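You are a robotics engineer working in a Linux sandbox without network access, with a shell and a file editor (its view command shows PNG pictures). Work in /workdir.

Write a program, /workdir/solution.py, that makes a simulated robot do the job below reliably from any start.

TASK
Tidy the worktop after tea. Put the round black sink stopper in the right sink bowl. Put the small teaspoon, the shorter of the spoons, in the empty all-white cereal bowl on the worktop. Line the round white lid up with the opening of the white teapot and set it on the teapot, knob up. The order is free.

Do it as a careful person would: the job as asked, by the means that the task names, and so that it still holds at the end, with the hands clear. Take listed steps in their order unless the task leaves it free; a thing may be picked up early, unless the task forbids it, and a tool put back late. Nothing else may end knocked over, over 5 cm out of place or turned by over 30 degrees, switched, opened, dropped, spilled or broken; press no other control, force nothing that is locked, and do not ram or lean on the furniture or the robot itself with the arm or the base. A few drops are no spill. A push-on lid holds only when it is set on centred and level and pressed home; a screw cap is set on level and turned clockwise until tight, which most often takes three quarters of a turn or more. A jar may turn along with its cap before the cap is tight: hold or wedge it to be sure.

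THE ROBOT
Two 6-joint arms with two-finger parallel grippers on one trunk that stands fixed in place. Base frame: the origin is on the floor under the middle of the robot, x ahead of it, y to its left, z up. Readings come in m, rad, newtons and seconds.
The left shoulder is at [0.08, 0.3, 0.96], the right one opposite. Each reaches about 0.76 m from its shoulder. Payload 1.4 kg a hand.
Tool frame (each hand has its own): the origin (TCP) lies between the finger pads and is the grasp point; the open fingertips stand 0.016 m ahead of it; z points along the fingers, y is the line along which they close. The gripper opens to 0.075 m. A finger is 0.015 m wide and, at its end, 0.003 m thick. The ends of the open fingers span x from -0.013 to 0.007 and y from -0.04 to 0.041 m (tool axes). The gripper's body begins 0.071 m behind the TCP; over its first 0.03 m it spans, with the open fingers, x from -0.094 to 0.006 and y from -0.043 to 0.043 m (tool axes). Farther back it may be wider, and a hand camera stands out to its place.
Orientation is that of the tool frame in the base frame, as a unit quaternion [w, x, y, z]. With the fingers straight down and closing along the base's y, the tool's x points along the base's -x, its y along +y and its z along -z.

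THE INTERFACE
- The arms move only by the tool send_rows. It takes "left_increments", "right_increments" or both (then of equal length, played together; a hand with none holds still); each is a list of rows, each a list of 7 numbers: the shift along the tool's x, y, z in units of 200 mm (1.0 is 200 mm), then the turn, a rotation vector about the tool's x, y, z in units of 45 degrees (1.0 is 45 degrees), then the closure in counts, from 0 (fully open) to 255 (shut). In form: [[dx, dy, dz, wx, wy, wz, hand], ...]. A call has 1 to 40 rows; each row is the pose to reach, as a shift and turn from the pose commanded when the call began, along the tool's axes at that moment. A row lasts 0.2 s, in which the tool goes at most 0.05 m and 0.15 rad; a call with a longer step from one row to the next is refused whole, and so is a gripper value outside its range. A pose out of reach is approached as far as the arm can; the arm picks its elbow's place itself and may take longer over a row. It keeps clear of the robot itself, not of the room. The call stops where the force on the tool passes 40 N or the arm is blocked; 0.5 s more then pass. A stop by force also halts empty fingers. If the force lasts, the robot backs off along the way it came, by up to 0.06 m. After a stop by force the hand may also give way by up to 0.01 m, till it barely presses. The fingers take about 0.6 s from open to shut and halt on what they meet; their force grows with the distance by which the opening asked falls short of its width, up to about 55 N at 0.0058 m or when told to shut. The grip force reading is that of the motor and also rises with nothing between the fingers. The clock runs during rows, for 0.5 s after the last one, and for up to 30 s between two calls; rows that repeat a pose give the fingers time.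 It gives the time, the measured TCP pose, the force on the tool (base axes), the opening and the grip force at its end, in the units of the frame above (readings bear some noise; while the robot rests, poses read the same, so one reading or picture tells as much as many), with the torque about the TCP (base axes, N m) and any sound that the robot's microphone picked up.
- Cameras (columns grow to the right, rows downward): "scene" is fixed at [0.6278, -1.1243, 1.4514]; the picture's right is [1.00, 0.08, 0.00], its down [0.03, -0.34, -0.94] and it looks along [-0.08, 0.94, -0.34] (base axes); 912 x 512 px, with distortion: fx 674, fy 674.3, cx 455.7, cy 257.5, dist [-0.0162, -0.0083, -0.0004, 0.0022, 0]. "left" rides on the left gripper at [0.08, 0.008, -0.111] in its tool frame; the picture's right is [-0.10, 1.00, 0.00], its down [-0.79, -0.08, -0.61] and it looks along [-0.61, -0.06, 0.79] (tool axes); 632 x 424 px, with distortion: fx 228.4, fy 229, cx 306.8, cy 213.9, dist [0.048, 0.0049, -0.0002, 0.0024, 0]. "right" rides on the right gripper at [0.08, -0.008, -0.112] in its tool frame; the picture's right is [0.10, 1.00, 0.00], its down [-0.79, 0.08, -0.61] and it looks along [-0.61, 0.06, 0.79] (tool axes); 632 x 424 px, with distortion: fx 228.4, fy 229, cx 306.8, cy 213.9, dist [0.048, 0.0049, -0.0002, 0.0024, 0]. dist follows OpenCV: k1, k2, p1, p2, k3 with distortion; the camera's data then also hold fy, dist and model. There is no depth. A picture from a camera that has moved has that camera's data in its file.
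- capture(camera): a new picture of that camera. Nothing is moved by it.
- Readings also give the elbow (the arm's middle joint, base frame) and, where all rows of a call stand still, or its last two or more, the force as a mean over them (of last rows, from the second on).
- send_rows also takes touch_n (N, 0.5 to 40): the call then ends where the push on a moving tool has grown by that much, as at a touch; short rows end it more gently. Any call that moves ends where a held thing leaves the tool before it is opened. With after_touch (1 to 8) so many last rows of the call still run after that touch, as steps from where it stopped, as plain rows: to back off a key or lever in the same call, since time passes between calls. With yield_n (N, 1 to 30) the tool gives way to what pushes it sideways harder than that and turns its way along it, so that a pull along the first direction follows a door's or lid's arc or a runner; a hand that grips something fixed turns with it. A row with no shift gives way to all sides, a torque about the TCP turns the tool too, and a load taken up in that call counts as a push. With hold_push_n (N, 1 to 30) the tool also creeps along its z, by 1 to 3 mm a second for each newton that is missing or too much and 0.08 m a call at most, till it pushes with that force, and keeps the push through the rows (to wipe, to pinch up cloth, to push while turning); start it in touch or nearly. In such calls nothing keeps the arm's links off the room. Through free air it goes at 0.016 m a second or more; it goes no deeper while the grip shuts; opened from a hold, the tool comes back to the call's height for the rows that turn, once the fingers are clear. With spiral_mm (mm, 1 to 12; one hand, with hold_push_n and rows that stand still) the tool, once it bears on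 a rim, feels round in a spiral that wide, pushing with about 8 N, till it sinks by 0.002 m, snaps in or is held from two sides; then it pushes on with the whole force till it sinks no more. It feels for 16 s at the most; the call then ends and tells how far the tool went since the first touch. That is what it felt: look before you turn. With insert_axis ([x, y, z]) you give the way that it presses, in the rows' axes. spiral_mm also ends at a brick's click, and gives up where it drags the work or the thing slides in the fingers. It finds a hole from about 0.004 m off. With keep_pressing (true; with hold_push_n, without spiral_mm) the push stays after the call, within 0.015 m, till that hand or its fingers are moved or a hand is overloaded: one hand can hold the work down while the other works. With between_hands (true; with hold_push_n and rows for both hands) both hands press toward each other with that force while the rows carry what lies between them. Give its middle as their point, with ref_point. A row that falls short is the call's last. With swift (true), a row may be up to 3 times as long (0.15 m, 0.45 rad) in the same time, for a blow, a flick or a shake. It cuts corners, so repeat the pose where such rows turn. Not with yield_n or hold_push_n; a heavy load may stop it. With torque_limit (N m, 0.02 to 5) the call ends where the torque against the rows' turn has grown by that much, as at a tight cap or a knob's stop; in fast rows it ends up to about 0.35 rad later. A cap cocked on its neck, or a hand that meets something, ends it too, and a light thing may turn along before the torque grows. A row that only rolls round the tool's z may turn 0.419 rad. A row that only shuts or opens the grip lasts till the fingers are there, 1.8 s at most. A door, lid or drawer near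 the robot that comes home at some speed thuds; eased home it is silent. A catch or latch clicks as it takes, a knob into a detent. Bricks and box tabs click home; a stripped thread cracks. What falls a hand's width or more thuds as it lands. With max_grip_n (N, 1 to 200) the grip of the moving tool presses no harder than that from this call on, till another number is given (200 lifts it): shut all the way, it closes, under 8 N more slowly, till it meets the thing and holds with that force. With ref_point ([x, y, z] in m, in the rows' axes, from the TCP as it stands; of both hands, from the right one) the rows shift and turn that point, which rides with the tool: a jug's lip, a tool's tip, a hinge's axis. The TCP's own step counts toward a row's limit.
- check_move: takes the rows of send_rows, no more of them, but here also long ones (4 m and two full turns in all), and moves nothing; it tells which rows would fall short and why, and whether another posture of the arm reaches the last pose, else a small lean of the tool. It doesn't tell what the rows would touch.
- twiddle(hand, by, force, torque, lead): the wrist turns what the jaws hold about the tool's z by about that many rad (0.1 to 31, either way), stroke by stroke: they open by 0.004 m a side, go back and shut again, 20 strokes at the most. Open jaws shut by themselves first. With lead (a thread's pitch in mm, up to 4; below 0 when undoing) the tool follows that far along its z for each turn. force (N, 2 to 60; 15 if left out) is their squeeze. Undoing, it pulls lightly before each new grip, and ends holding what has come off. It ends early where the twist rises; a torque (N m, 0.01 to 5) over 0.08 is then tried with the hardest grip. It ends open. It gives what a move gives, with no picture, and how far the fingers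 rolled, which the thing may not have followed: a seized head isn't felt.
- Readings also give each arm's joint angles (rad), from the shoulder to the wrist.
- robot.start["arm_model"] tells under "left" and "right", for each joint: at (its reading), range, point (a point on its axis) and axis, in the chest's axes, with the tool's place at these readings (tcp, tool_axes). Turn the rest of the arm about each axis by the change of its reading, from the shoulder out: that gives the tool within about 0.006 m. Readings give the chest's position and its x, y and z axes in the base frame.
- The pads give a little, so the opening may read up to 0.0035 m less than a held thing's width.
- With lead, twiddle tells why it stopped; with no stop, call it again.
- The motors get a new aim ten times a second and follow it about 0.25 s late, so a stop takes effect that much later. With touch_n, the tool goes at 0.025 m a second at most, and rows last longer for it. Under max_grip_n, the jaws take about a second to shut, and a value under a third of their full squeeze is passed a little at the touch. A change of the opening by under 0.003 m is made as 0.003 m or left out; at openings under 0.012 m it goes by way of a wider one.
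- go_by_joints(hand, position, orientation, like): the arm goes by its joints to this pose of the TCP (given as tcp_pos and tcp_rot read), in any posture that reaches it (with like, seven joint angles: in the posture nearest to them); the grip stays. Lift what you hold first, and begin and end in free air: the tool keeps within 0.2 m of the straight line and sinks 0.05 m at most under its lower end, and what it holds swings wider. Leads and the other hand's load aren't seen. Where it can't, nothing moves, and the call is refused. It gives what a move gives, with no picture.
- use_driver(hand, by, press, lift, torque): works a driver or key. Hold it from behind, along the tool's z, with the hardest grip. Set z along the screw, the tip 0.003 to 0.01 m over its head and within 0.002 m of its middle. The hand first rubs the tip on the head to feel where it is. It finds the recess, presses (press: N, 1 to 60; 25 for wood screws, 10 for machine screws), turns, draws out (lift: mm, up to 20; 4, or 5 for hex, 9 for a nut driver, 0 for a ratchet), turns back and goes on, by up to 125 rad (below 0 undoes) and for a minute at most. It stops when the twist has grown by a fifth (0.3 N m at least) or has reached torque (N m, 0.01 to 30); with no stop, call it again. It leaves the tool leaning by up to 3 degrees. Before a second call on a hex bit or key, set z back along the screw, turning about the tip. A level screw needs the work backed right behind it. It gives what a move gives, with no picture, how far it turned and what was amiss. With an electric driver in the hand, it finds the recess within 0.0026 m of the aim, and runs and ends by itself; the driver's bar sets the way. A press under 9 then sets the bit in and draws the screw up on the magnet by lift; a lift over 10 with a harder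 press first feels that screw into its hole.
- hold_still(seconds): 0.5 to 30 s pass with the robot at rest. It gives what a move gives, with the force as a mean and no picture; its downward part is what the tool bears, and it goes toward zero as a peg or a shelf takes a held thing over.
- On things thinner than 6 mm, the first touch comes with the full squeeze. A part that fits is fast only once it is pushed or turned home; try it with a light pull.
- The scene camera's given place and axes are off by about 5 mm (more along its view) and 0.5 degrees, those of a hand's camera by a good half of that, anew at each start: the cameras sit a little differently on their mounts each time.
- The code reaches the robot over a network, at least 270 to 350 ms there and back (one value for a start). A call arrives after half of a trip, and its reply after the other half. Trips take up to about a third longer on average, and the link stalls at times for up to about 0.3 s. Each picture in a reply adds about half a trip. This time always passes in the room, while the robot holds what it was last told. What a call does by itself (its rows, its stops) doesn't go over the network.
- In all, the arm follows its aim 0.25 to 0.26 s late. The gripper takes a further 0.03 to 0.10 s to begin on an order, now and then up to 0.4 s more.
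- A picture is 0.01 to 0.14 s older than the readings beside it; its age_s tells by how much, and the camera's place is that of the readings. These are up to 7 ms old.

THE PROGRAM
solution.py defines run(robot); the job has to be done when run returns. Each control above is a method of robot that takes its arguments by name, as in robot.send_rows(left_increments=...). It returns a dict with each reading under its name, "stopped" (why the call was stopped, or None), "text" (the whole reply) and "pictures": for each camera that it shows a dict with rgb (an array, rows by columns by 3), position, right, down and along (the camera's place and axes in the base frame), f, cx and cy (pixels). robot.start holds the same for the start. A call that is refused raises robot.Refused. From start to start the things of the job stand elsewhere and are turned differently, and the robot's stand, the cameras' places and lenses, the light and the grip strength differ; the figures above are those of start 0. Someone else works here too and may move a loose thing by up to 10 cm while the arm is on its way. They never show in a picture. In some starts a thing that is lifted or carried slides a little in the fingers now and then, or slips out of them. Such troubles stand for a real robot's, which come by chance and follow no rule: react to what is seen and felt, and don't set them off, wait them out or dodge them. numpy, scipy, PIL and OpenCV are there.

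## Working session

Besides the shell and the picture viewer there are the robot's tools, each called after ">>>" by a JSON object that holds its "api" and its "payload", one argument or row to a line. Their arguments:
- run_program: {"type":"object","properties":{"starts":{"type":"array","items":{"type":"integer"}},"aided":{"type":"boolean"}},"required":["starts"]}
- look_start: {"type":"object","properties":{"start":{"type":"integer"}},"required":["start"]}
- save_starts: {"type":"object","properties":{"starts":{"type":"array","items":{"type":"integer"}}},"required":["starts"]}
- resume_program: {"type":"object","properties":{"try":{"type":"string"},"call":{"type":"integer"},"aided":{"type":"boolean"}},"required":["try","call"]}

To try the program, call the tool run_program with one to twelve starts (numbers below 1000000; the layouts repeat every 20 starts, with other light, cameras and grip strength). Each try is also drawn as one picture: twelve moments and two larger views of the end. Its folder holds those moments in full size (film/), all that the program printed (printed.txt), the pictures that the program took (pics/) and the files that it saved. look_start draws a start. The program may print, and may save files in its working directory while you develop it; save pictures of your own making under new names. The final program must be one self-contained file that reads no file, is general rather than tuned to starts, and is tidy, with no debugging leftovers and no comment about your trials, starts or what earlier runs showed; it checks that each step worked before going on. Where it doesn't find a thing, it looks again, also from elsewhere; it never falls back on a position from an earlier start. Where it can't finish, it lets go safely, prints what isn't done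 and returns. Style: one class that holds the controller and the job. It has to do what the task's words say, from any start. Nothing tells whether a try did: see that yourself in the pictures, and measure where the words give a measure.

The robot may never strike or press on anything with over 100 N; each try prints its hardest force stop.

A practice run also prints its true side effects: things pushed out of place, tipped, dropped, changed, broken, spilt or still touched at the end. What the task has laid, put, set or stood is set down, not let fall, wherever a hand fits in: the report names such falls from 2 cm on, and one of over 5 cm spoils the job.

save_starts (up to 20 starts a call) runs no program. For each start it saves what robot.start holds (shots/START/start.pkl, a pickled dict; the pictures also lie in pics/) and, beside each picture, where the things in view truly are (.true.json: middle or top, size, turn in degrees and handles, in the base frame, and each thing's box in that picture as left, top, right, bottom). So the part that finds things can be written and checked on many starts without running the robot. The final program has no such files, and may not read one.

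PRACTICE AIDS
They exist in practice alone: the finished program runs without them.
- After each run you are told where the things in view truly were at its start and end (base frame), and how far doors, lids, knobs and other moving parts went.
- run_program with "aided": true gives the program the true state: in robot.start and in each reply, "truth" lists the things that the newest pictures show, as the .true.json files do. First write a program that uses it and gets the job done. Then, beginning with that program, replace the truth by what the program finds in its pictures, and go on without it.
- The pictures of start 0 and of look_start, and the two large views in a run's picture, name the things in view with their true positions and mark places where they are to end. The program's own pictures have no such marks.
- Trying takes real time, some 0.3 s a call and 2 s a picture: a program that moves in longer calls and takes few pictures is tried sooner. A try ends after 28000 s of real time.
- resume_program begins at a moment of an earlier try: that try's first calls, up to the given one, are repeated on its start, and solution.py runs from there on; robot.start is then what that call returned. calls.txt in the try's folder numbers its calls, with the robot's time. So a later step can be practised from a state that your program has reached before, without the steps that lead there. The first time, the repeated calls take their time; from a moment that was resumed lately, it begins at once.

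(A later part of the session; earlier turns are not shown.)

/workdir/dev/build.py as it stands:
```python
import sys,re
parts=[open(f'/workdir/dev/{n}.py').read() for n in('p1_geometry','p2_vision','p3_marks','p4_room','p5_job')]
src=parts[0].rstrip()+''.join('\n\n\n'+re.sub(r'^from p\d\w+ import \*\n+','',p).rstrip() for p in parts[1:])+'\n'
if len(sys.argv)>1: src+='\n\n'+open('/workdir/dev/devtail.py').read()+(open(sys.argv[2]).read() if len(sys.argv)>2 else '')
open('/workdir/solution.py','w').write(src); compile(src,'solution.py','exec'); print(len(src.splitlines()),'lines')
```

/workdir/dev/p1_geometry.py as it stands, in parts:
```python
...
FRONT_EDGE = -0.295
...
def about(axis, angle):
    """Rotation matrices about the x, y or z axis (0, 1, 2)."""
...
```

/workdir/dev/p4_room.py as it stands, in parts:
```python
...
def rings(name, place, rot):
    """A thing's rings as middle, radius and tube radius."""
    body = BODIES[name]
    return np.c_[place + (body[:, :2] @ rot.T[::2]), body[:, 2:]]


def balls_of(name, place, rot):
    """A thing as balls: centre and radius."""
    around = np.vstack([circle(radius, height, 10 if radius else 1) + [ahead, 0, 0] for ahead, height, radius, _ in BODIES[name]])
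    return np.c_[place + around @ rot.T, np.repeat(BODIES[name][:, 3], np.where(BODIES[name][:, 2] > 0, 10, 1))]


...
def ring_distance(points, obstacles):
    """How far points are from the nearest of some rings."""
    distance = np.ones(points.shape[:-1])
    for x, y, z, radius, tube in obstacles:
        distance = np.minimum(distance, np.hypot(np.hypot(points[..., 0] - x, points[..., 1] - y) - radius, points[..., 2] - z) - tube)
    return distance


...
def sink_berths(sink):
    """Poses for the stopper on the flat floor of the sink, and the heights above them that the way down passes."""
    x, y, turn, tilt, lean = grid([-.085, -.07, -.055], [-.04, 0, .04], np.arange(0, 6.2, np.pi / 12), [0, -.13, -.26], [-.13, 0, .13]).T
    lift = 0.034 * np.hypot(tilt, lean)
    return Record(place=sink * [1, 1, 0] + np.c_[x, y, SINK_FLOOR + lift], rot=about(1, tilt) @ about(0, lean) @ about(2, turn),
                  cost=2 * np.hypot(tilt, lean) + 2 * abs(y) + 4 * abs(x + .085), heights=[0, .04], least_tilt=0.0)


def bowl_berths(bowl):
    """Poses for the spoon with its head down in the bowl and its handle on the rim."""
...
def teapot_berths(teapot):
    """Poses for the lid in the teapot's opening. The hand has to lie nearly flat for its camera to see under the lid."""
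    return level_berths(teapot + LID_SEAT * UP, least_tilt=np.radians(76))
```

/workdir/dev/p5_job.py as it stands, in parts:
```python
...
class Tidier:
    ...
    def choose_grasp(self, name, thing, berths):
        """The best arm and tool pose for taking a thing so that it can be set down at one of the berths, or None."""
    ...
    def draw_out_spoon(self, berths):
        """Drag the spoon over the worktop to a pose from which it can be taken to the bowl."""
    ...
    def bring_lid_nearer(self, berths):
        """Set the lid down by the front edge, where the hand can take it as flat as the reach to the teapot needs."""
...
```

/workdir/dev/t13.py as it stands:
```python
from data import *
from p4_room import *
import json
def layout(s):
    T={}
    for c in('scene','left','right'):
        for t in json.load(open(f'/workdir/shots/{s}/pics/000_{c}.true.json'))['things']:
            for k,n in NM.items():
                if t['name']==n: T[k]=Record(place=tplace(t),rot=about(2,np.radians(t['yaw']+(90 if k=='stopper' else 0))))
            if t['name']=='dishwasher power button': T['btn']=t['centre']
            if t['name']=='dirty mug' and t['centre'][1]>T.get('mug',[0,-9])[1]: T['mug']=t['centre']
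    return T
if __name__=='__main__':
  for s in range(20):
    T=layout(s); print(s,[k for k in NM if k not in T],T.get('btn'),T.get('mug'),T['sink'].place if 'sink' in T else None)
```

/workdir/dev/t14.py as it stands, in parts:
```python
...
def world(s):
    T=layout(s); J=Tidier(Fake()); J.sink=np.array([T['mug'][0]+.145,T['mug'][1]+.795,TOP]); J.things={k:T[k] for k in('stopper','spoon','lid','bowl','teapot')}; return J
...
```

```bash
cd /workdir/dev; cat t43.py; echo ------; cat t50.py; echo ------; cat t14.py | head -60
```

```text
from t14 import *
from multiprocessing import Pool
class Stop(Exception): pass
def one(s):
    rng=np.random.default_rng(s); out={}
    for name in sys.argv[1:]:
        res=[]
        while len(res)<8:
            J=world(s); th=J.things[name]; p=th.place+rng.uniform(.05,.1)*level(rng.uniform(0,6.28)); r=th.rot@about(2,rng.uniform(-.4,.4))
            bl=balls_of(name,p,r); oth=np.vstack([rings(k,t.place,t.rot) for k,t in J.things.items() if k!=name])
            if (ring_distance(bl[:,:3],oth)-bl[:,3]).min()<.02 or abs(room_distance(np.c_[bl[:,:2],0*bl[:,0]+TOP+.02],J.sink)-.02).max()>.002: continue
            J.things[name]=Record(place=p,rot=r)
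            n={'bowl':'spoon','teapot':'lid'}.get(name,name)
            b={'stopper':lambda:sink_berths(J.sink),'spoon':lambda:bowl_berths(J.things['bowl'].place),'lid':lambda:teapot_berths(J.things['teapot'].place)}[n]()
            if J.choose_grasp(n,J.things[n],b): res.append('.'); continue
            for f in('grip','hover','lower','follow','recover','put','take_back'): setattr(J,f,lambda *a:None)
            try:
                if n=='spoon':
                    J.draw_out_spoon(*([b] if J.draw_out_spoon.__code__.co_argcount>1 else [])); res.append('d' if J.choose_grasp(n,J.things[n],b) else 'D')
                elif n=='lid':
                    def take(n,bb):
                        if not J.choose_grasp(n,J.things[n],bb): raise RuntimeError
                    J.take=take; J.berth=lambda *a:None; J.bring_lid_nearer(b); res.append('n')
                else: res.append('X')
            except RuntimeError: res.append('X')
        out[name]=''.join(res)
    return out
if __name__=='__main__':
    R=Pool(2).map(one,range(20),1)
    for n in sys.argv[1:]: print(n,' '.join(r[n] for r in R))
------
from t14 import *
from multiprocessing import Pool
ST=[(.725,.177),(.725,.227),(.725,.277),(.725,.327),(.675,.327),(.675,.177),(.625,.177),(.625,.327)]
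def one(s):
    out=[]
    for st in ST:
        res=''
        J=world(s); d=np.r_[st,TOP]-J.sink; J.sink=J.sink+d; J.things={k:Record(place=t.place+d,rot=t.rot) for k,t in J.things.items()}
        for n in ('stopper','spoon','lid'):
            b={'stopper':lambda:sink_berths(J.sink),'spoon':lambda:bowl_berths(J.things['bowl'].place),'lid':lambda:teapot_berths(J.things['teapot'].place)}[n]()
            if J.choose_grasp(n,J.things[n],b): res+='.'; J.things.pop(n); continue
            for f in('grip','hover','lower','follow','recover','put','take_back'): setattr(J,f,lambda *a:None)
            try:
                if n=='spoon': J.draw_out_spoon(b); res+='d' if J.choose_grasp(n,J.things[n],b) else 'D'
                elif n=='lid':
                    def take(n,bb):
                        if not J.choose_grasp(n,J.things[n],bb): raise RuntimeError
                    J.take=take; J.berth=lambda *a:None; J.bring_lid_nearer(b); res+='n'
                else: res+='X'
            except RuntimeError: res+='X'
            J.things.pop(n)
        out.append(res)
    return f'{s:2d} '+' '.join(out)
if __name__=='__main__': print(ST); print('\n'.join(Pool(2).map(one,range(20),1)))
------
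from t13 import *
from p5_job import *
class Fake:
    def __init__(s):
        s.start={}
        for n,y in(('right',-.3),('left',.3)):
            a=Record(name=n,base=np.array([.06,y,.96])); p,r=tool_pose(a,mirrored(a,PARKED)); x,y,z,w=Rotation.from_matrix(r).as_quat()
            s.start.update({n+'_tcp_pos':p,n+'_tcp_rot':[w,x,y,z],n+'_gripper_width':.075})
def world(s):
    T=layout(s); J=Tidier(Fake()); J.sink=np.array([T['mug'][0]+.145,T['mug'][1]+.795,TOP]); J.things={k:T[k] for k in('stopper','spoon','lid','bowl','teapot')}; return J
def att(r):
    z=r[:,2]; y=r[:,1]; lean=np.degrees(np.arcsin(y[2])); head=np.degrees(np.arctan2(-y[0],y[1])); f=level(np.radians(head)); return f'h{head:.0f} t{np.degrees(np.arctan2(z@f,-z[2])):.0f} l{lean:.0f}'
def plan(J,verbose=True):
    out=[]
    for n,b in(('stopper',lambda:sink_berths(J.sink)),('spoon',lambda:bowl_berths(J.things['bowl'].place)),('lid',lambda:teapot_berths(J.things['teapot'].place))):
        t0=time.time(); g=J.choose_grasp(n,J.things[n],b()); th=J.things.pop(n)
        if g:
            p=J.choose_berth(g.arm,held(n,th,g.pos,g.rot),b()); out.append(f'{n[:3]} {g.arm.name[0]} {g.merit:.1f} [{att(g.rot)} > {att(p.rot)}] {time.time()-t0:.0f}s')
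        else: out.append(f'{n[:3]} NONE {time.time()-t0:.0f}s')
    return out
if __name__=='__main__':
    for s in range(20): print(s,' | '.join(plan(world(s))),flush=True)
```

```bash
cd /workdir/dev; cat > t52.py <<'E'
from t14 import *
for s in range(20):
    J=world(s); k=J.sink
    def f(n):
        t=J.things[n]; p=t.place; return f'{n[:3]} {p[0]:.2f},{p[1]:+.2f} ({p[0]-k[0]+.675:.2f},{p[1]-k[1]+.277:+.2f})'+(f' y{np.degrees(np.arctan2(t.rot[1,0],t.rot[0,0])):4.0f}' if n in('spoon','teapot') else '')
    print(f'{s:2d} sink {k[0]:.3f},{k[1]:.3f} '+' | '.join(f(n) for n in J.things))
E
python t52.py
```

```text
 0 sink 0.675,0.277 sto 0.43,+0.20 (0.43,+0.20) | spo 0.53,-0.21 (0.53,-0.21) y -73 | lid 0.44,-0.02 (0.44,-0.02) | bow 0.70,-0.18 (0.70,-0.18) | tea 0.70,-0.01 (0.70,-0.01) y   0
 1 sink 0.625,0.227 sto 0.39,+0.19 (0.44,+0.24) | spo 0.40,-0.27 (0.45,-0.22) y  45 | lid 0.42,-0.08 (0.47,-0.03) | bow 0.58,-0.29 (0.63,-0.24) | tea 0.65,-0.06 (0.70,-0.01) y   0
 2 sink 0.675,0.177 sto 0.43,+0.05 (0.43,+0.15) | spo 0.53,-0.29 (0.53,-0.19) y  86 | lid 0.42,-0.09 (0.42,+0.01) | bow 0.70,-0.28 (0.70,-0.18) | tea 0.70,-0.09 (0.70,+0.01) y-177
 3 sink 0.625,0.227 sto 0.37,+0.23 (0.42,+0.28) | spo 0.43,-0.21 (0.48,-0.17) y-113 | lid 0.41,+0.07 (0.46,+0.12) | bow 0.59,-0.31 (0.64,-0.26) | tea 0.71,-0.07 (0.76,-0.02) y  -2
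 4 sink 0.675,0.277 sto 0.44,+0.30 (0.44,+0.30) | spo 0.43,-0.15 (0.43,-0.15) y 127 | lid 0.45,+0.03 (0.45,+0.03) | bow 0.61,-0.22 (0.61,-0.22) | tea 0.70,-0.01 (0.70,-0.01) y   0
 5 sink 0.675,0.277 sto 0.44,+0.32 (0.44,+0.32) | spo 0.45,-0.16 (0.45,-0.16) y  -9 | lid 0.42,-0.06 (0.42,-0.05) | bow 0.62,-0.22 (0.62,-0.22) | tea 0.70,-0.01 (0.70,-0.01) y   0
 6 sink 0.725,0.227 sto 0.48,+0.29 (0.43,+0.34) | spo 0.47,-0.26 (0.42,-0.21) y -74 | lid 0.53,+0.01 (0.48,+0.06) | bow 0.69,-0.25 (0.64,-0.20) | tea 0.74,-0.03 (0.69,+0.02) y -12
 7 sink 0.675,0.277 sto 0.43,+0.19 (0.43,+0.19) | spo 0.49,-0.27 (0.49,-0.27) y-145 | lid 0.43,-0.00 (0.43,-0.00) | bow 0.66,-0.19 (0.66,-0.19) | tea 0.69,+0.02 (0.69,+0.02) y   9
 8 sink 0.675,0.277 sto 0.43,+0.18 (0.43,+0.18) | spo 0.52,-0.16 (0.52,-0.16) y -92 | lid 0.46,-0.03 (0.46,-0.03) | bow 0.66,-0.20 (0.66,-0.20) | tea 0.70,-0.01 (0.70,-0.01) y   0
 9 sink 0.625,0.177 sto 0.37,+0.08 (0.42,+0.18) | spo 0.39,-0.27 (0.44,-0.17) y-166 | lid 0.37,-0.16 (0.42,-0.06) | bow 0.58,-0.31 (0.64,-0.21) | tea 0.65,-0.07 (0.70,+0.03) y  -5
10 sink 0.675,0.227 sto 0.42,+0.28 (0.42,+0.33) | spo 0.45,-0.23 (0.45,-0.18) y-119 | lid 0.45,-0.01 (0.45,+0.04) | bow 0.65,-0.27 (0.65,-0.22) | tea 0.73,-0.06 (0.73,-0.01) y 176
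11 sink 0.675,0.227 sto 0.42,+0.28 (0.42,+0.33) | spo 0.47,-0.28 (0.47,-0.23) y-159 | lid 0.45,-0.04 (0.45,+0.01) | bow 0.65,-0.26 (0.65,-0.21) | tea 0.70,-0.06 (0.70,-0.01) y   0
12 sink 0.625,0.327 sto 0.39,+0.31 (0.44,+0.26) | spo 0.36,-0.16 (0.42,-0.21) y-121 | lid 0.40,+0.10 (0.45,+0.05) | bow 0.60,-0.22 (0.65,-0.27) | tea 0.65,+0.04 (0.70,-0.01) y   0
13 sink 0.675,0.277 sto 0.42,+0.23 (0.42,+0.23) | spo 0.46,-0.19 (0.46,-0.19) y   5 | lid 0.42,+0.07 (0.42,+0.07) | bow 0.66,-0.17 (0.66,-0.17) | tea 0.70,-0.01 (0.70,-0.01) y   0
14 sink 0.675,0.277 sto 0.42,+0.22 (0.42,+0.22) | spo 0.46,-0.22 (0.46,-0.22) y -51 | lid 0.45,-0.07 (0.45,-0.07) | bow 0.62,-0.20 (0.62,-0.20) | tea 0.67,+0.01 (0.67,+0.01) y 165
15 sink 0.675,0.227 sto 0.42,+0.15 (0.42,+0.20) | spo 0.43,-0.22 (0.43,-0.17) y-151 | lid 0.46,-0.09 (0.46,-0.04) | bow 0.62,-0.28 (0.62,-0.23) | tea 0.70,-0.08 (0.70,-0.03) y 179
16 sink 0.625,0.277 sto 0.40,+0.21 (0.45,+0.21) | spo 0.40,-0.19 (0.45,-0.19) y-101 | lid 0.44,+0.02 (0.49,+0.02) | bow 0.57,-0.22 (0.62,-0.22) | tea 0.64,-0.01 (0.69,-0.01) y 175
17 sink 0.725,0.227 sto 0.49,+0.15 (0.44,+0.20) | spo 0.52,-0.23 (0.47,-0.18) y  89 | lid 0.46,-0.04 (0.41,+0.01) | bow 0.68,-0.26 (0.63,-0.21) | tea 0.69,-0.04 (0.64,+0.01) y 158
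18 sink 0.675,0.177 sto 0.43,+0.19 (0.43,+0.29) | spo 0.47,-0.26 (0.47,-0.16) y -66 | lid 0.43,-0.04 (0.43,+0.06) | bow 0.64,-0.32 (0.64,-0.22) | tea 0.67,-0.08 (0.67,+0.02) y 171
19 sink 0.675,0.277 sto 0.44,+0.28 (0.44,+0.28) | spo 0.51,-0.17 (0.51,-0.17) y 172 | lid 0.45,+0.09 (0.45,+0.09) | bow 0.70,-0.18 (0.70,-0.18) | tea 0.70,+0.03 (0.70,+0.03) y 178
```

```bash
cd /workdir/dev; cat > t53.py <<'E'
from t14 import *
from multiprocessing import Pool
W=[world(s) for s in range(20)]
def mixed(seed):
    rng=np.random.default_rng(seed)
    while True:
        J=world(0); J.sink=W[rng.integers(20)].sink.copy(); J.things={}
        for n in ('stopper','spoon','lid','bowl','teapot'):
            w=W[rng.integers(20)]; t=w.things[n]
            J.things[n]=Record(place=t.place-w.sink+J.sink+np.r_[rng.normal(size=2)*.008,0],rot=about(2,rng.uniform(0,6.28)) if n in('spoon','stopper') else t.rot)
        ok=J.things['teapot'].place[0]<.75 and J.things['bowl'].place[0]<.73
        for n,t in J.things.items():
            bl=balls_of(n,t.place,t.rot); oth=np.vstack([rings(k,u.place,u.rot) for k,u in J.things.items() if k!=n])
            ok=ok and (ring_distance(bl[:,:3],oth)-bl[:,3]).min()>.012 and (n not in('spoon',) or (bl[:,0]-J.sink[0]-FRONT_EDGE).min()>0)
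        if ok: return J
def one(s):
    J=mixed(s); res=''; desc=' '.join(f'{k[:3]} {t.place[0]:.2f},{t.place[1]:+.2f}' for k,t in J.things.items())+f' yaw {np.degrees(np.arctan2(J.things["spoon"].rot[1,0],J.things["spoon"].rot[0,0])):.0f} sink {J.sink[:2].round(2)}'
    for n in ('stopper','spoon','lid'):
        b={'stopper':lambda:sink_berths(J.sink),'spoon':lambda:bowl_berths(J.things['bowl'].place),'lid':lambda:teapot_berths(J.things['teapot'].place)}[n]()
        if n=='spoon': b.heights=[0,.03,float(sys.argv[2])]
        if J.choose_grasp(n,J.things[n],b): res+='.'; J.things.pop(n); continue
        for f in('grip','hover','lower','follow','recover','put','take_back'): setattr(J,f,lambda *a:None)
        try:
            if n=='spoon': J.draw_out_spoon(b); res+='d' if J.choose_grasp(n,J.things[n],b) else 'D'
            elif n=='lid':
                def take(n,bb):
                    if not J.choose_grasp(n,J.things[n],bb): raise RuntimeError
                J.take=take; J.berth=lambda *a:None; J.bring_lid_nearer(b); res+='n'
            else: res+='X'
        except RuntimeError: res+='X'
        J.things.pop(n)
    return res,desc
if __name__=='__main__':
    R=Pool(2).map(one,range(int(sys.argv[1])),1)
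    import collections; print(collections.Counter(r for r,_ in R))
    for i,(r,d) in enumerate(R):
        if 'X' in r or 'D' in r: print(i,r,d)
E
time timeout 570 python t53.py 200 .07
```

```text
Counter({'...': 188, '.d.': 9, '..n': 3})
real	2m32.189s
user	4m50.270s
sys	0m10.323s
```

```bash
cd /workdir/dev; python build.py; cd ..; cp solution.py solution_clean_v3.py; md5sum solution.py; wc solution.py; diff solution_clean_v2.py solution.py; python -c "import ast;ast.parse(open('solution.py').read())"
```

```text
1389 lines
484cafb3496667d1c76438e2331a2ca9  solution.py
 1389  9617 76591 solution.py
627,628c627,630
< # How high a hand waits over a grasp, and how high over the worktop the camera stands to look across the teapot's rim.
< HOVER, PEEP = 0.045, 0.158
---
> # How high a hand waits over a grasp.
> HOVER = 0.045
> # To look across the teapot's rim: the camera's height over the worktop, and the tool's tilt that keeps the rim in the picture.
> PEEP_HEIGHT, PEEP_TILT = 0.158, np.radians(73.5)
1289,1295c1291,1298
<     def peep(self, berth, extra=0.0):
<         """A picture from a little behind a berth on the teapot, with the camera just above the rim."""
<         rot = berth.rot @ about(1, 0.15)
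<         height = TOP + PEEP + extra - (rot @ berth.arm.view.seat)[2]
<         for back in (0.05, 0.07, 0.09):
<             joints = solve_joints(berth.arm, np.r_[(berth.pos - back * berth.rot[:, 2])[:2], height], rot)
<             if slack(berth.arm, joints) > 0:
---
>     def peep(self, berth, extra):
>         """A picture from a little behind a berth on the teapot, with the camera just above the rim or so much higher."""
>         heading = np.arctan2(berth.rot[1, 2], berth.rot[0, 2])
>         rot = attitude(heading, PEEP_TILT - 5.5 * extra)
>         height = TOP + PEEP_HEIGHT + extra - (rot @ berth.arm.view.seat)[2]
>         for back in np.arange(0.05, 0.16, 0.015):
>             joints = solve_joints(berth.arm, np.r_[(berth.pos - back * level(heading))[:2], height], rot)
>             if slack(berth.arm, joints) > 0.05:
1365c1368
<         for _ in range(6):
---
>         for _ in range(9):
```

>>> {"api": "run_program", "payload": {
  "starts": [3006,3030,3041,3062,3083,3104,3125,3147,3168,3189]
}}

```text
start 3006: the program ran to its end; ended at 433 s after 199 calls; force stops 0; side effects: none; picture: runs/028_start3006/film.png
truly, at the start (base frame, m): sink stopper middle [0.479, 0.287, 0.918], turned 57.0 degrees; teaspoon middle [0.472, -0.263, 0.917], turned -74.0 degrees; cereal bowl middle [0.689, -0.246, 0.944], turned 85.0 degrees; teapot lid middle [0.526, 0.014, 0.93], turned 163.0 degrees; teapot middle [0.739, -0.027, 0.969], turned -12.0 degrees; dishwasher program dial middle [0.44, -0.271, 0.777], turned to 0.0 degrees (shut 0.0, open 240.0); dishwasher power button middle [0.449, -0.213, 0.771], slid to -0.0 (shut 0.0, open 0.002); dishwasher start button middle [0.449, -0.549, 0.771], slid to -0.0 (shut 0.0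, open 0.002); dirty mug middle [0.58, -0.568, 0.957], turned -90.0 degrees; right sink cupboard door middle [0.461, 0.169, 0.495], turned to 0.0 degrees (shut 0.0, open 100.0)
truly, at the end (base frame, m): sink stopper middle [0.654, 0.192, 0.694], turned 27.0 degrees; right sink bowl top [0.725, 0.227, 0.686], turned -90.0 degrees; cereal bowl middle [0.689, -0.246, 0.944], turned 85.0 degrees; teapot lid middle [0.744, -0.029, 1.039], turned -178.0 degrees; teapot middle [0.739, -0.027, 0.969], turned -12.0 degrees; dishwasher program dial middle [0.44, -0.271, 0.777], turned to 0.0 degrees (shut 0.0, open 240.0); dishwasher power button middle [0.449, -0.213, 0.771], slid to -0.0 (shut 0.0, open 0.002); dirty mug middle [0.58, -0.568, 0.957], turned -90.0 degrees; dishwasher start button middle [0.449, -0.549, 0.771], slid to -0.0 (shut 0.0, open 0.002)
truly, parts that move: dishwasher program dial turns from 0 (shut) to 240 (open) degrees: 0 at the start, 0 to 0 on the way, 0 at the end; dishwasher power button slides from 0 (shut) to 2 (open) mm: -0 at the start, -0 to -0 on the way, -0 at the end; dishwasher start button slides from 0 (shut) to 2 (open) mm: -0 at the start, -0 to -0 on the way, -0 at the end; right sink cupboard door turns from 0 (shut) to 100 (open) degrees: 0 at the start, 0 to 0 on the way, 0 at the end; soap pump slides from 0 (shut) to 14 (open) mm: -0 at the start, -0 to -0 on the way, -0 at the end; tap lever turns from 0 (shut) to 30 (open) degrees: 0 at the start, 0 to 0 on the way, 0 at the end; soap pump collar turns from 0 (shut) to 70 (open) degrees: 0 at the start, 0 to 0 on the way, 0 at the end; tap heat knob turns from 0 (shut) to 60 (open) degrees: 0 at the start, 0 to 0 on the way, 0 at the end
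Trouble: stopped in row 6 (right hand): the held thing left the tool; the commanded pose is now the measured one.
Trouble: the lid is not on the teapot yet.
Trouble: stopped in row 8 (right hand): the held thing left the tool; the commanded pose is now the measured one.
Trouble: the lid is not on the teapot yet.
Done.

start 3030: the program ran to its end; ended at 600 s after 273 calls; force stops 0; side effects: none; picture: runs/028_start3030/film.png
truly, at the start (base frame, m): sink stopper middle [0.421, 0.276, 0.918], turned -163.0 degrees; teaspoon middle [0.452, -0.228, 0.917], turned -119.0 degrees; cereal bowl middle [0.646, -0.27, 0.944], turned 82.0 degrees; teapot lid middle [0.445, -0.005, 0.93], turned -161.0 degrees; teapot middle [0.739, -0.061, 0.969], turned 176.0 degrees; dishwasher program dial middle [0.39, -0.271, 0.777], turned to 0.0 degrees (shut 0.0, open 240.0); dishwasher start button middle [0.399, -0.549, 0.771], slid to -0.0 (shut 0.0, open 0.002); dirty mug middle [0.53, -0.568, 0.957], turned -90.0 degrees; white bowl middle [0.587, 0.565, 0.723], turned -90.0 degrees; right sink cupboard door middle [0.411, 0.169, 0.495], turned to 0.0 degrees (shut 0.0, open 100.0); dishwasher door middle [0.436, -0.311, 0.467], turned to -0.0 degrees (shut 0.0, open 88.0); dirty fork middle [0.672, -0.54, 0.921], turned -86.0 degrees
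truly, at the end (base frame, m): sink stopper middle [0.601, 0.19, 0.694], turned -165.0 degrees; teaspoon middle [0.678, -0.269, 0.958], turned -180.0 degrees; cereal bowl middle [0.646, -0.27, 0.944], turned 82.0 degrees; teapot lid middle [0.435, 0.0, 0.93], turned -135.0 degrees; teapot middle [0.781, -0.027, 0.969], turned 176.0 degrees; dishwasher program dial middle [0.39, -0.271, 0.777], turned to 0.0 degrees (shut 0.0, open 240.0); dirty mug middle [0.53, -0.568, 0.957], turned -90.0 degrees; dishwasher power button middle [0.399, -0.213, 0.771], slid to -0.0 (shut 0.0, open 0.002); dishwasher start button middle [0.399, -0.549, 0.771], slid to -0.0 (shut 0.0, open 0.002); dirty mug middle [0.51, -0.718, 0.957], turned -90.0 degrees
truly, parts that move: dishwasher program dial turns from 0 (shut) to 240 (open) degrees: 0 at the start, 0 to 0 on the way, 0 at the end; dishwasher start button slides from 0 (shut) to 2 (open) mm: -0 at the start, -0 to -0 on the way, -0 at the end; right sink cupboard door turns from 0 (shut) to 100 (open) degrees: 0 at the start, 0 to 0 on the way, 0 at the end; dishwasher door turns from 0 (shut) to 88 (open) degrees: -0 at the start, -0 to -0 on the way, -0 at the end; disposer button slides from 0 (shut) to 6 (open) mm: -0 at the start, -0 to -0 on the way, -0 at the end; dishwasher power button slides from 0 (shut) to 2 (open) mm: -0 at the start, -0 to -0 on the way, -0 at the end; tap spout turns from -50 (shut) to 50 (open) degrees: 50 at the start, 50 to 50 on the way, 50 at the end; soap pump slides from 0 (shut) to 14 (open) mm: -0 at the start, -0 to -0 on the way, -0 at the end
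Trouble: stopped in row 7 (right hand): the held thing left the tool; the commanded pose is now the measured one.
Trouble: the lid is not on the teapot yet.
Trouble: stopped in row 4 (right hand): the held thing left the tool; the commanded pose is now the measured one.
Trouble: the lid is not on the teapot yet.
Trouble: the place for the lid is out of reach.
Trouble: the lid is not on the teapot yet.
Trouble: the place for the lid is out of reach.
Trouble: the lid is not on the teapot yet.
Trouble: the teapot is out of reach.
Trouble: the teapot is out of reach.
Trouble: the teapot is out of reach.
Trouble: the teapot is out of reach.
Trouble: the teapot is out of reach.
Not done: the lid is not on the teapot.

start 3041: the program ran to its end; ended at 411 s after 175 calls; force stops 0; side effects: none; picture: runs/028_start3041/film.png
truly, at the start (base frame, m): sink stopper middle [0.387, 0.188, 0.918], turned 49.0 degrees; right sink bowl top [0.625, 0.227, 0.686], turned -90.0 degrees; teaspoon middle [0.398, -0.267, 0.917], turned 45.0 degrees; cereal bowl middle [0.583, -0.292, 0.944], turned -44.0 degrees; teapot lid middle [0.417, -0.08, 0.93], turned 56.0 degrees; teapot middle [0.646, -0.06, 0.969], turned 0.0 degrees; dirty mug middle [0.48, -0.568, 0.957], turned -90.0 degrees; dishwasher start button middle [0.349, -0.549, 0.771], slid to -0.0 (shut 0.0, open 0.002); dishwasher program dial middle [0.34, -0.271, 0.777], turned to 0.0 degrees (shut 0.0, open 240.0); dirty mug middle [0.46, -0.718, 0.957], turned -90.0 degrees; dishwasher power button middle [0.349, -0.213, 0.771], slid to -0.0 (shut 0.0, open 0.002); dirty fork middle [0.622, -0.54, 0.921], turned -86.0 degrees
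truly, at the end (base frame, m): sink stopper middle [0.541, 0.185, 0.694], turned 15.0 degrees; right sink bowl top [0.625, 0.227, 0.686], turned -90.0 degrees; teaspoon middle [0.551, -0.301, 0.958], turned 15.0 degrees; cereal bowl middle [0.583, -0.292, 0.944], turned -44.0 degrees; teapot lid middle [0.653, -0.059, 1.039], turned 44.0 degrees; teapot middle [0.646, -0.06, 0.969], turned 0.0 degrees; dirty mug middle [0.48, -0.568, 0.957], turned -90.0 degrees; dishwasher program dial middle [0.34, -0.271, 0.777], turned to 0.0 degrees (shut 0.0, open 240.0); dishwasher power button middle [0.349, -0.213, 0.771], slid to -0.0 (shut 0.0, open 0.002); dishwasher start button middle [0.349, -0.549, 0.771], slid to -0.0 (shut 0.0, open 0.002); dirty mug middle [0.46, -0.718, 0.957], turned -90.0 degrees; dirty fork middle [0.622, -0.54, 0.921], turned -86.0 degrees
truly, parts that move: dishwasher start button slides from 0 (shut) to 2 (open) mm: -0 at the start, -0 to -0 on the way, -0 at the end; dishwasher program dial turns from 0 (shut) to 240 (open) degrees: 0 at the start, 0 to 0 on the way, 0 at the end; dishwasher power button slides from 0 (shut) to 2 (open) mm: -0 at the start, -0 to -0 on the way, -0 at the end; disposer button slides from 0 (shut) to 6 (open) mm: -0 at the start, -0 to -0 on the way, -0 at the end; tap spout turns from -50 (shut) to 50 (open) degrees: 50 at the start, 50 to 50 on the way, 50 at the end; soap pump slides from 0 (shut) to 14 (open) mm: -0 at the start, -0 to -0 on the way, -0 at the end; tap lever turns from 0 (shut) to 30 (open) degrees: 0 at the start, 0 to 0 on the way, 0 at the end; soap pump collar turns from 0 (shut) to 70 (open) degrees: 0 at the start, 0 to 0 on the way, 0 at the end
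Done.

start 3062: the program ran to its end; ended at 322 s after 145 calls; force stops 0; side effects: none; picture: runs/028_start3062/film.png
truly, at the start (base frame, m): sink stopper middle [0.432, 0.053, 0.918], turned -115.0 degrees; teaspoon middle [0.53, -0.291, 0.917], turned 86.0 degrees; cereal bowl middle [0.7, -0.28, 0.944], turned -90.0 degrees; teapot lid middle [0.424, -0.09, 0.93], turned 57.0 degrees; teapot middle [0.709, -0.091, 0.969], turned -177.0 degrees; dishwasher program dial middle [0.39, -0.321, 0.777], turned to 0.0 degrees (shut 0.0, open 240.0); dishwasher power button middle [0.399, -0.263, 0.771], slid to -0.0 (shut 0.0, open 0.002); dishwasher start button middle [0.399, -0.599, 0.771], slid to -0.0 (shut 0.0, open 0.002); dirty mug middle [0.53, -0.618, 0.957], turned -90.0 degrees; left sink cupboard door middle [0.411, 0.473, 0.495], turned to 0.0 degrees (shut 0.0, open 88.0); dishwasher door middle [0.436, -0.361, 0.467], turned to -0.0 degrees (shut 0.0, open 88.0); right sink cupboard door middle [0.411, 0.119, 0.495], turned to 0.0 degrees (shut 0.0, open 100.0)
truly, at the end (base frame, m): sink stopper middle [0.608, 0.135, 0.694], turned -165.0 degrees; right sink bowl top [0.675, 0.177, 0.686], turned -90.0 degrees; teaspoon middle [0.728, -0.271, 0.957], turned 177.0 degrees; cereal bowl middle [0.7, -0.28, 0.944], turned -90.0 degrees; teapot lid middle [0.705, -0.094, 1.039], turned 97.0 degrees; teapot middle [0.709, -0.091, 0.969], turned -176.0 degrees; dishwasher program dial middle [0.39, -0.321, 0.777], turned to 0.0 degrees (shut 0.0, open 240.0); dishwasher power button middle [0.399, -0.263, 0.771], slid to -0.0 (shut 0.0, open 0.002); dirty mug middle [0.53, -0.618, 0.957], turned -90.0 degrees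; dishwasher start button middle [0.399, -0.599, 0.771], slid to -0.0 (shut 0.0, open 0.002)
truly, parts that move: dishwasher program dial turns from 0 (shut) to 240 (open) degrees: 0 at the start, 0 to 0 on the way, 0 at the end; dishwasher power button slides from 0 (shut) to 2 (open) mm: -0 at the start, -0 to -0 on the way, -0 at the end; dishwasher start button slides from 0 (shut) to 2 (open) mm: -0 at the start, -0 to -0 on the way, -0 at the end; left sink cupboard door turns from 0 (shut) to 88 (open) degrees: 0 at the start, 0 to 0 on the way, 0 at the end; dishwasher door turns from 0 (shut) to 88 (open) degrees: -0 at the start, -0 to -0 on the way, -0 at the end; right sink cupboard door turns from 0 (shut) to 100 (open) degrees: 0 at the start, 0 to 0 on the way, 0 at the end; tap spout turns from -50 (shut) to 50 (open) degrees: 50 at the start, 50 to 50 on the way, 50 at the end; tap lever turns from 0 (shut) to 30 (open) degrees: 0 at the start, 0 to 0 on the way, 0 at the end
Done.

start 3083: the program ran to its end; ended at 315 s after 140 calls; force stops 0; side effects: none; picture: runs/028_start3083/film.png
truly, at the start (base frame, m): sink stopper middle [0.367, 0.234, 0.918], turned 175.0 degrees; right sink bowl top [0.625, 0.227, 0.686], turned -90.0 degrees; teaspoon middle [0.428, -0.215, 0.917], turned -113.0 degrees; cereal bowl middle [0.586, -0.308, 0.944], turned -143.0 degrees; teapot lid middle [0.408, 0.067, 0.93], turned -133.0 degrees; teapot middle [0.709, -0.071, 0.969], turned -2.0 degrees; dirty mug middle [0.48, -0.568, 0.957], turned -90.0 degrees; dishwasher start button middle [0.349, -0.549, 0.771], slid to -0.0 (shut 0.0, open 0.002); dishwasher program dial middle [0.34, -0.271, 0.777], turned to 0.0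 degrees (shut 0.0, open 240.0); dirty mug middle [0.46, -0.718, 0.957], turned -90.0 degrees; dishwasher power button middle [0.349, -0.213, 0.771], slid to -0.0 (shut 0.0, open 0.002); dirty fork middle [0.622, -0.54, 0.921], turned -86.0 degrees
truly, at the end (base frame, m): sink stopper middle [0.543, 0.228, 0.694], turned -180.0 degrees; right sink bowl top [0.625, 0.227, 0.686], turned -90.0 degrees; teaspoon middle [0.61, -0.291, 0.957], turned -134.0 degrees; cereal bowl middle [0.586, -0.308, 0.944], turned -143.0 degrees; teapot lid middle [0.716, -0.071, 1.039], turned -110.0 degrees; teapot middle [0.709, -0.071, 0.969], turned -1.0 degrees; dirty mug middle [0.48, -0.568, 0.957], turned -90.0 degrees; dishwasher program dial middle [0.34, -0.271, 0.777], turned to 0.0 degrees (shut 0.0, open 240.0); dishwasher power button middle [0.349, -0.213, 0.771], slid to -0.0 (shut 0.0, open 0.002); dishwasher start button middle [0.349, -0.549, 0.771], slid to -0.0 (shut 0.0, open 0.002); dirty mug middle [0.46, -0.718, 0.957], turned -90.0 degrees; dirty fork middle [0.622, -0.54, 0.921], turned -86.0 degrees
truly, parts that move: dishwasher start button slides from 0 (shut) to 2 (open) mm: -0 at the start, -0 to -0 on the way, -0 at the end; dishwasher program dial turns from 0 (shut) to 240 (open) degrees: 0 at the start, 0 to 0 on the way, 0 at the end; dishwasher power button slides from 0 (shut) to 2 (open) mm: -0 at the start, -0 to -0 on the way, -0 at the end; disposer button slides from 0 (shut) to 6 (open) mm: -0 at the start, -0 to -0 on the way, -0 at the end; tap spout turns from -50 (shut) to 50 (open) degrees: 50 at the start, 50 to 50 on the way, 50 at the end; tap lever turns from 0 (shut) to 30 (open) degrees: 0 at the start, 0 to 0 on the way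, 0 at the end; soap pump slides from 0 (shut) to 14 (open) mm: -0 at the start, -0 to -0 on the way, -0 at the end; soap pump collar turns from 0 (shut) to 70 (open) degrees: 0 at the start, 0 to 0 on the way, 0 at the end
Done.

start 3104: the program ran to its end; ended at 316 s after 139 calls; force stops 0; side effects: none; picture: runs/028_start3104/film.png
truly, at the start (base frame, m): sink stopper middle [0.444, 0.302, 0.918], turned 108.0 degrees; teaspoon middle [0.432, -0.146, 0.917], turned 127.0 degrees; cereal bowl middle [0.614, -0.223, 0.944], turned -94.0 degrees; teapot lid middle [0.451, 0.028, 0.93], turned -98.0 degrees; teapot middle [0.696, -0.01, 0.969], turned 0.0 degrees; dishwasher program dial middle [0.39, -0.221, 0.777], turned to 0.0 degrees (shut 0.0, open 240.0); dishwasher power button middle [0.399, -0.163, 0.771], slid to -0.0 (shut 0.0, open 0.002); dishwasher start button middle [0.399, -0.499, 0.771], slid to -0.0 (shut 0.0, open 0.002); dirty mug middle [0.53, -0.518, 0.957], turned -90.0 degrees; right sink cupboard door middle [0.411, 0.219, 0.495], turned to 0.0 degrees (shut 0.0, open 100.0); dirty mug middle [0.51, -0.668, 0.957], turned -90.0 degrees; dirty fork middle [0.672, -0.49, 0.921], turned -86.0 degrees; dishwasher door middle [0.436, -0.261, 0.467], turned to -0.0 degrees (shut 0.0, open 88.0)
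truly, at the end (base frame, m): sink stopper middle [0.587, 0.318, 0.694], turned 165.0 degrees; right sink bowl top [0.675, 0.277, 0.686], turned -90.0 degrees; cereal bowl middle [0.614, -0.223, 0.944], turned -94.0 degrees; teapot lid middle [0.699, -0.012, 1.039], turned -58.0 degrees; teapot middle [0.697, -0.01, 0.969], turned 0.0 degrees; dirty mug middle [0.53, -0.518, 0.957], turned -90.0 degrees; dishwasher start button middle [0.399, -0.499, 0.771], slid to -0.0 (shut 0.0, open 0.002); dishwasher program dial middle [0.39, -0.221, 0.777], turned to 0.0 degrees (shut 0.0, open 240.0); dishwasher power button middle [0.399, -0.163, 0.771], slid to -0.0 (shut 0.0, open 0.002); dirty mug middle [0.51, -0.668, 0.957], turned -90.0 degrees
truly, parts that move: dishwasher program dial turns from 0 (shut) to 240 (open) degrees: 0 at the start, 0 to 0 on the way, 0 at the end; dishwasher power button slides from 0 (shut) to 2 (open) mm: -0 at the start, -0 to -0 on the way, -0 at the end; dishwasher start button slides from 0 (shut) to 2 (open) mm: -0 at the start, -0 to -0 on the way, -0 at the end; right sink cupboard door turns from 0 (shut) to 100 (open) degrees: 0 at the start, 0 to 0 on the way, 0 at the end; dishwasher door turns from 0 (shut) to 88 (open) degrees: -0 at the start, -0 to -0 on the way, -0 at the end; tap spout turns from -50 (shut) to 50 (open) degrees: 50 at the start, 50 to 50 on the way, 50 at the end; tap lever turns from 0 (shut) to 30 (open) degrees: 0 at the start, 0 to 0 on the way, 0 at the end; tap heat knob turns from 0 (shut) to 60 (open) degrees: 0 at the start, 0 to 0 on the way, 0 at the end
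Done.

start 3125: the program ran to its end; ended at 360 s after 161 calls; force stops 0; side effects: none; picture: runs/028_start3125/film.png
truly, at the start (base frame, m): sink stopper middle [0.437, 0.317, 0.918], turned 91.0 degrees; teaspoon middle [0.448, -0.159, 0.917], turned -9.0 degrees; cereal bowl middle [0.622, -0.221, 0.944], turned -100.0 degrees; teapot lid middle [0.416, -0.055, 0.93], turned 91.0 degrees; teapot middle [0.696, -0.01, 0.969], turned 0.0 degrees; dishwasher program dial middle [0.39, -0.221, 0.777], turned to 0.0 degrees (shut 0.0, open 240.0); dishwasher power button middle [0.399, -0.163, 0.771], slid to -0.0 (shut 0.0, open 0.002); dishwasher start button middle [0.399, -0.499, 0.771], slid to -0.0 (shut 0.0, open 0.002); dirty mug middle [0.53, -0.518, 0.957], turned -90.0 degrees; left sink cupboard door middle [0.411, 0.573, 0.495], turned to 0.0 degrees (shut 0.0, open 88.0); dirty mug middle [0.51, -0.668, 0.957], turned -90.0 degrees; dirty fork middle [0.672, -0.49, 0.921], turned -86.0 degrees; dishwasher door middle [0.436, -0.261, 0.467], turned to -0.0 degrees (shut 0.0, open 88.0)
truly, at the end (base frame, m): sink stopper middle [0.594, 0.234, 0.694], turned 15.0 degrees; right sink bowl top [0.675, 0.277, 0.686], turned -90.0 degrees; teaspoon middle [0.59, -0.22, 0.958], turned 1.0 degrees; cereal bowl middle [0.622, -0.221, 0.944], turned -100.0 degrees; teapot lid middle [0.613, 0.014, 1.039], turned 119.0 degrees; teapot middle [0.609, 0.015, 0.969], turned -6.0 degrees; dirty mug middle [0.53, -0.518, 0.957], turned -90.0 degrees; dishwasher program dial middle [0.39, -0.221, 0.777], turned to 0.0 degrees (shut 0.0, open 240.0); dishwasher start button middle [0.399, -0.499, 0.771], slid to -0.0 (shut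 0.0, open 0.002); dishwasher power button middle [0.399, -0.163, 0.771], slid to -0.0 (shut 0.0, open 0.002); dirty mug middle [0.51, -0.668, 0.957], turned -90.0 degrees
truly, parts that move: dishwasher program dial turns from 0 (shut) to 240 (open) degrees: 0 at the start, 0 to 0 on the way, 0 at the end; dishwasher power button slides from 0 (shut) to 2 (open) mm: -0 at the start, -0 to -0 on the way, -0 at the end; dishwasher start button slides from 0 (shut) to 2 (open) mm: -0 at the start, -0 to -0 on the way, -0 at the end; left sink cupboard door turns from 0 (shut) to 88 (open) degrees: 0 at the start, 0 to 0 on the way, 0 at the end; dishwasher door turns from 0 (shut) to 88 (open) degrees: -0 at the start, -0 to -0 on the way, -0 at the end; tap spout turns from -50 (shut) to 50 (open) degrees: 50 at the start, 50 to 50 on the way, 50 at the end; right sink cupboard door turns from 0 (shut) to 100 (open) degrees: 0 at the start, 0 to 0 on the way, 0 at the end; tap lever turns from 0 (shut) to 30 (open) degrees: 0 at the start, 0 to 0 on the way, 0 at the end
Done.

start 3147: the program ran to its end; ended at 302 s after 141 calls; force stops 0; side effects: none; picture: runs/028_start3147/film.png
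truly, at the start (base frame, m): sink stopper middle [0.428, 0.187, 0.918], turned -79.0 degrees; teaspoon middle [0.487, -0.265, 0.917], turned -145.0 degrees; cereal bowl middle [0.657, -0.191, 0.944], turned 5.0 degrees; teapot lid middle [0.429, -0.001, 0.93], turned 54.0 degrees; teapot middle [0.688, 0.022, 0.969], turned 9.0 degrees; dishwasher program dial middle [0.39, -0.221, 0.777], turned to 0.0 degrees (shut 0.0, open 240.0); dishwasher power button middle [0.399, -0.163, 0.771], slid to -0.0 (shut 0.0, open 0.002); dishwasher start button middle [0.399, -0.499, 0.771], slid to -0.0 (shut 0.0, open 0.002); dirty mug middle [0.53, -0.518, 0.957], turned -90.0 degrees; right sink cupboard door middle [0.411, 0.219, 0.495], turned to 0.0 degrees (shut 0.0, open 100.0); dirty mug middle [0.51, -0.668, 0.957], turned -90.0 degrees; dirty fork middle [0.672, -0.49, 0.921], turned -86.0 degrees; dishwasher door middle [0.436, -0.261, 0.467], turned to -0.0 degrees (shut 0.0, open 88.0)
truly, at the end (base frame, m): sink stopper middle [0.588, 0.315, 0.694], turned -15.0 degrees; right sink bowl top [0.675, 0.277, 0.686], turned -90.0 degrees; teaspoon middle [0.69, -0.182, 0.959], turned -164.0 degrees; cereal bowl middle [0.657, -0.191, 0.944], turned 5.0 degrees; teapot lid middle [0.693, 0.022, 1.039], turned 66.0 degrees; teapot middle [0.688, 0.022, 0.969], turned 9.0 degrees; dirty mug middle [0.53, -0.518, 0.957], turned -90.0 degrees; dishwasher program dial middle [0.39, -0.221, 0.777], turned to 0.0 degrees (shut 0.0, open 240.0); dishwasher start button middle [0.399, -0.499, 0.771], slid to -0.0 (shut 0.0, open 0.002); dishwasher power button middle [0.399, -0.163, 0.771], slid to -0.0 (shut 0.0, open 0.002); dirty mug middle [0.51, -0.668, 0.957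], turned -90.0 degrees
truly, parts that move: dishwasher program dial turns from 0 (shut) to 240 (open) degrees: 0 at the start, 0 to 0 on the way, 0 at the end; dishwasher power button slides from 0 (shut) to 2 (open) mm: -0 at the start, -0 to -0 on the way, -0 at the end; dishwasher start button slides from 0 (shut) to 2 (open) mm: -0 at the start, -0 to -0 on the way, -0 at the end; right sink cupboard door turns from 0 (shut) to 100 (open) degrees: 0 at the start, 0 to 0 on the way, 0 at the end; dishwasher door turns from 0 (shut) to 88 (open) degrees: -0 at the start, -0 to -0 on the way, -0 at the end; tap spout turns from -50 (shut) to 50 (open) degrees: 50 at the start, 50 to 50 on the way, 50 at the end; soap pump collar turns from 0 (shut) to 70 (open) degrees: 0 at the start, 0 to 0 on the way, 0 at the end; soap pump slides from 0 (shut) to 14 (open) mm: -0 at the start, -0 to -0 on the way, -0 at the end
Done.

start 3168: the program ran to its end; ended at 327 s after 147 calls; force stops 0; side effects: none; picture: runs/028_start3168/film.png
truly, at the start (base frame, m): sink stopper middle [0.431, 0.184, 0.918], turned 134.0 degrees; right sink bowl top [0.675, 0.277, 0.686], turned -90.0 degrees; teaspoon middle [0.515, -0.164, 0.917], turned -92.0 degrees; cereal bowl middle [0.66, -0.201, 0.944], turned 94.0 degrees; teapot lid middle [0.457, -0.025, 0.93], turned 9.0 degrees; teapot middle [0.696, -0.01, 0.969], turned 0.0 degrees; dishwasher program dial middle [0.39, -0.221, 0.777], turned to 0.0 degrees (shut 0.0, open 240.0); dishwasher power button middle [0.399, -0.163, 0.771], slid to -0.0 (shut 0.0, open 0.002); dishwasher start button middle [0.399, -0.499, 0.771], slid to -0.0 (shut 0.0, open 0.002); dirty mug middle [0.53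, -0.518, 0.957], turned -90.0 degrees; right sink cupboard door middle [0.411, 0.219, 0.495], turned to 0.0 degrees (shut 0.0, open 100.0); dirty mug middle [0.51, -0.668, 0.957], turned -90.0 degrees; dirty fork middle [0.672, -0.49, 0.921], turned -86.0 degrees; dishwasher door middle [0.436, -0.261, 0.467], turned to -0.0 degrees (shut 0.0, open 88.0)
truly, at the end (base frame, m): sink stopper middle [0.593, 0.312, 0.694], turned 165.0 degrees; right sink bowl top [0.675, 0.277, 0.686], turned -90.0 degrees; teaspoon middle [0.69, -0.203, 0.958], turned -161.0 degrees; cereal bowl middle [0.659, -0.201, 0.944], turned 94.0 degrees; teapot lid middle [0.7, -0.011, 1.039], turned 45.0 degrees; teapot middle [0.696, -0.01, 0.969], turned 0.0 degrees; dirty mug middle [0.53, -0.518, 0.957], turned -90.0 degrees; dishwasher start button middle [0.399, -0.499, 0.771], slid to -0.0 (shut 0.0, open 0.002); dishwasher program dial middle [0.39, -0.221, 0.777], turned to 0.0 degrees (shut 0.0, open 240.0); dishwasher power button middle [0.399, -0.163, 0.771], slid to -0.0 (shut 0.0, open 0.002); dirty mug middle [0.51, -0.668, 0.957], turned -90.0 degrees
truly, parts that move: dishwasher program dial turns from 0 (shut) to 240 (open) degrees: 0 at the start, 0 to 0 on the way, 0 at the end; dishwasher power button slides from 0 (shut) to 2 (open) mm: -0 at the start, -0 to -0 on the way, -0 at the end; dishwasher start button slides from 0 (shut) to 2 (open) mm: -0 at the start, -0 to -0 on the way, -0 at the end; right sink cupboard door turns from 0 (shut) to 100 (open) degrees: 0 at the start, 0 to 0 on the way, 0 at the end; dishwasher door turns from 0 (shut) to 88 (open) degrees: -0 at the start, -0 to -0 on the way, -0 at the end; tap spout turns from -50 (shut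) to 50 (open) degrees: 50 at the start, 50 to 50 on the way, 50 at the end; soap pump slides from 0 (shut) to 14 (open) mm: -0 at the start, -0 to -0 on the way, -0 at the end; soap pump collar turns from 0 (shut) to 70 (open) degrees: 0 at the start, 0 to 0 on the way, 0 at the end
Done.

start 3189: the program ran to its end; ended at 336 s after 158 calls; force stops 0; side effects: none; picture: runs/028_start3189/film.png
truly, at the start (base frame, m): sink stopper middle [0.368, 0.083, 0.918], turned -172.0 degrees; teaspoon middle [0.393, -0.267, 0.917], turned -166.0 degrees; cereal bowl middle [0.585, -0.313, 0.944], turned -59.0 degrees; teapot lid middle [0.368, -0.164, 0.93], turned 89.0 degrees; teapot middle [0.642, -0.069, 0.969], turned -5.0 degrees; dirty mug middle [0.48, -0.618, 0.957], turned -90.0 degrees; dishwasher program dial middle [0.34, -0.321, 0.777], turned to 0.0 degrees (shut 0.0, open 240.0); dishwasher start button middle [0.349, -0.599, 0.771], slid to -0.0 (shut 0.0, open 0.002); dishwasher power button middle [0.349, -0.263, 0.771], slid to -0.0 (shut 0.0, open 0.002); dirty mug middle [0.46, -0.768, 0.957], turned -90.0 degrees; dirty fork middle [0.622, -0.59, 0.921], turned -86.0 degrees; white bowl middle [0.537, 0.515, 0.723], turned -90.0 degrees
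truly, at the end (base frame, m): teaspoon middle [0.613, -0.323, 0.957], turned 164.0 degrees; cereal bowl middle [0.585, -0.313, 0.944], turned -59.0 degrees; teapot lid middle [0.647, -0.071, 1.039], turned 84.0 degrees; teapot middle [0.642, -0.069, 0.969], turned -5.0 degrees; dishwasher program dial middle [0.34, -0.321, 0.777], turned to 0.0 degrees (shut 0.0, open 240.0); dishwasher power button middle [0.349, -0.263, 0.771], slid to -0.0 (shut 0.0, open 0.002); dirty mug middle [0.48, -0.618, 0.957], turned -90.0 degrees; dishwasher start button middle [0.349, -0.599, 0.771], slid to -0.0 (shut 0.0, open 0.002); dirty mug middle [0.46, -0.768, 0.957], turned -90.0 degrees
truly, parts that move: dishwasher program dial turns from 0 (shut) to 240 (open) degrees: 0 at the start, 0 to 0 on the way, 0 at the end; dishwasher start button slides from 0 (shut) to 2 (open) mm: -0 at the start, -0 to -0 on the way, -0 at the end; dishwasher power button slides from 0 (shut) to 2 (open) mm: -0 at the start, -0 to -0 on the way, -0 at the end; disposer button slides from 0 (shut) to 6 (open) mm: -0 at the start, -0 to -0 on the way, -0 at the end; tap spout turns from -50 (shut) to 50 (open) degrees: 50 at the start, 50 to 50 on the way, 50 at the end; tap lever turns from 0 (shut) to 30 (open) degrees: 0 at the start, 0 to 0 on the way, 0 at the end; soap pump slides from 0 (shut) to 14 (open) mm: -0 at the start, -0 to -0 on the way, -0 at the end; tap heat knob turns from 0 (shut) to 60 (open) degrees: 0 at the start, 0 to 0 on the way, 0 at the end
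Done.
```

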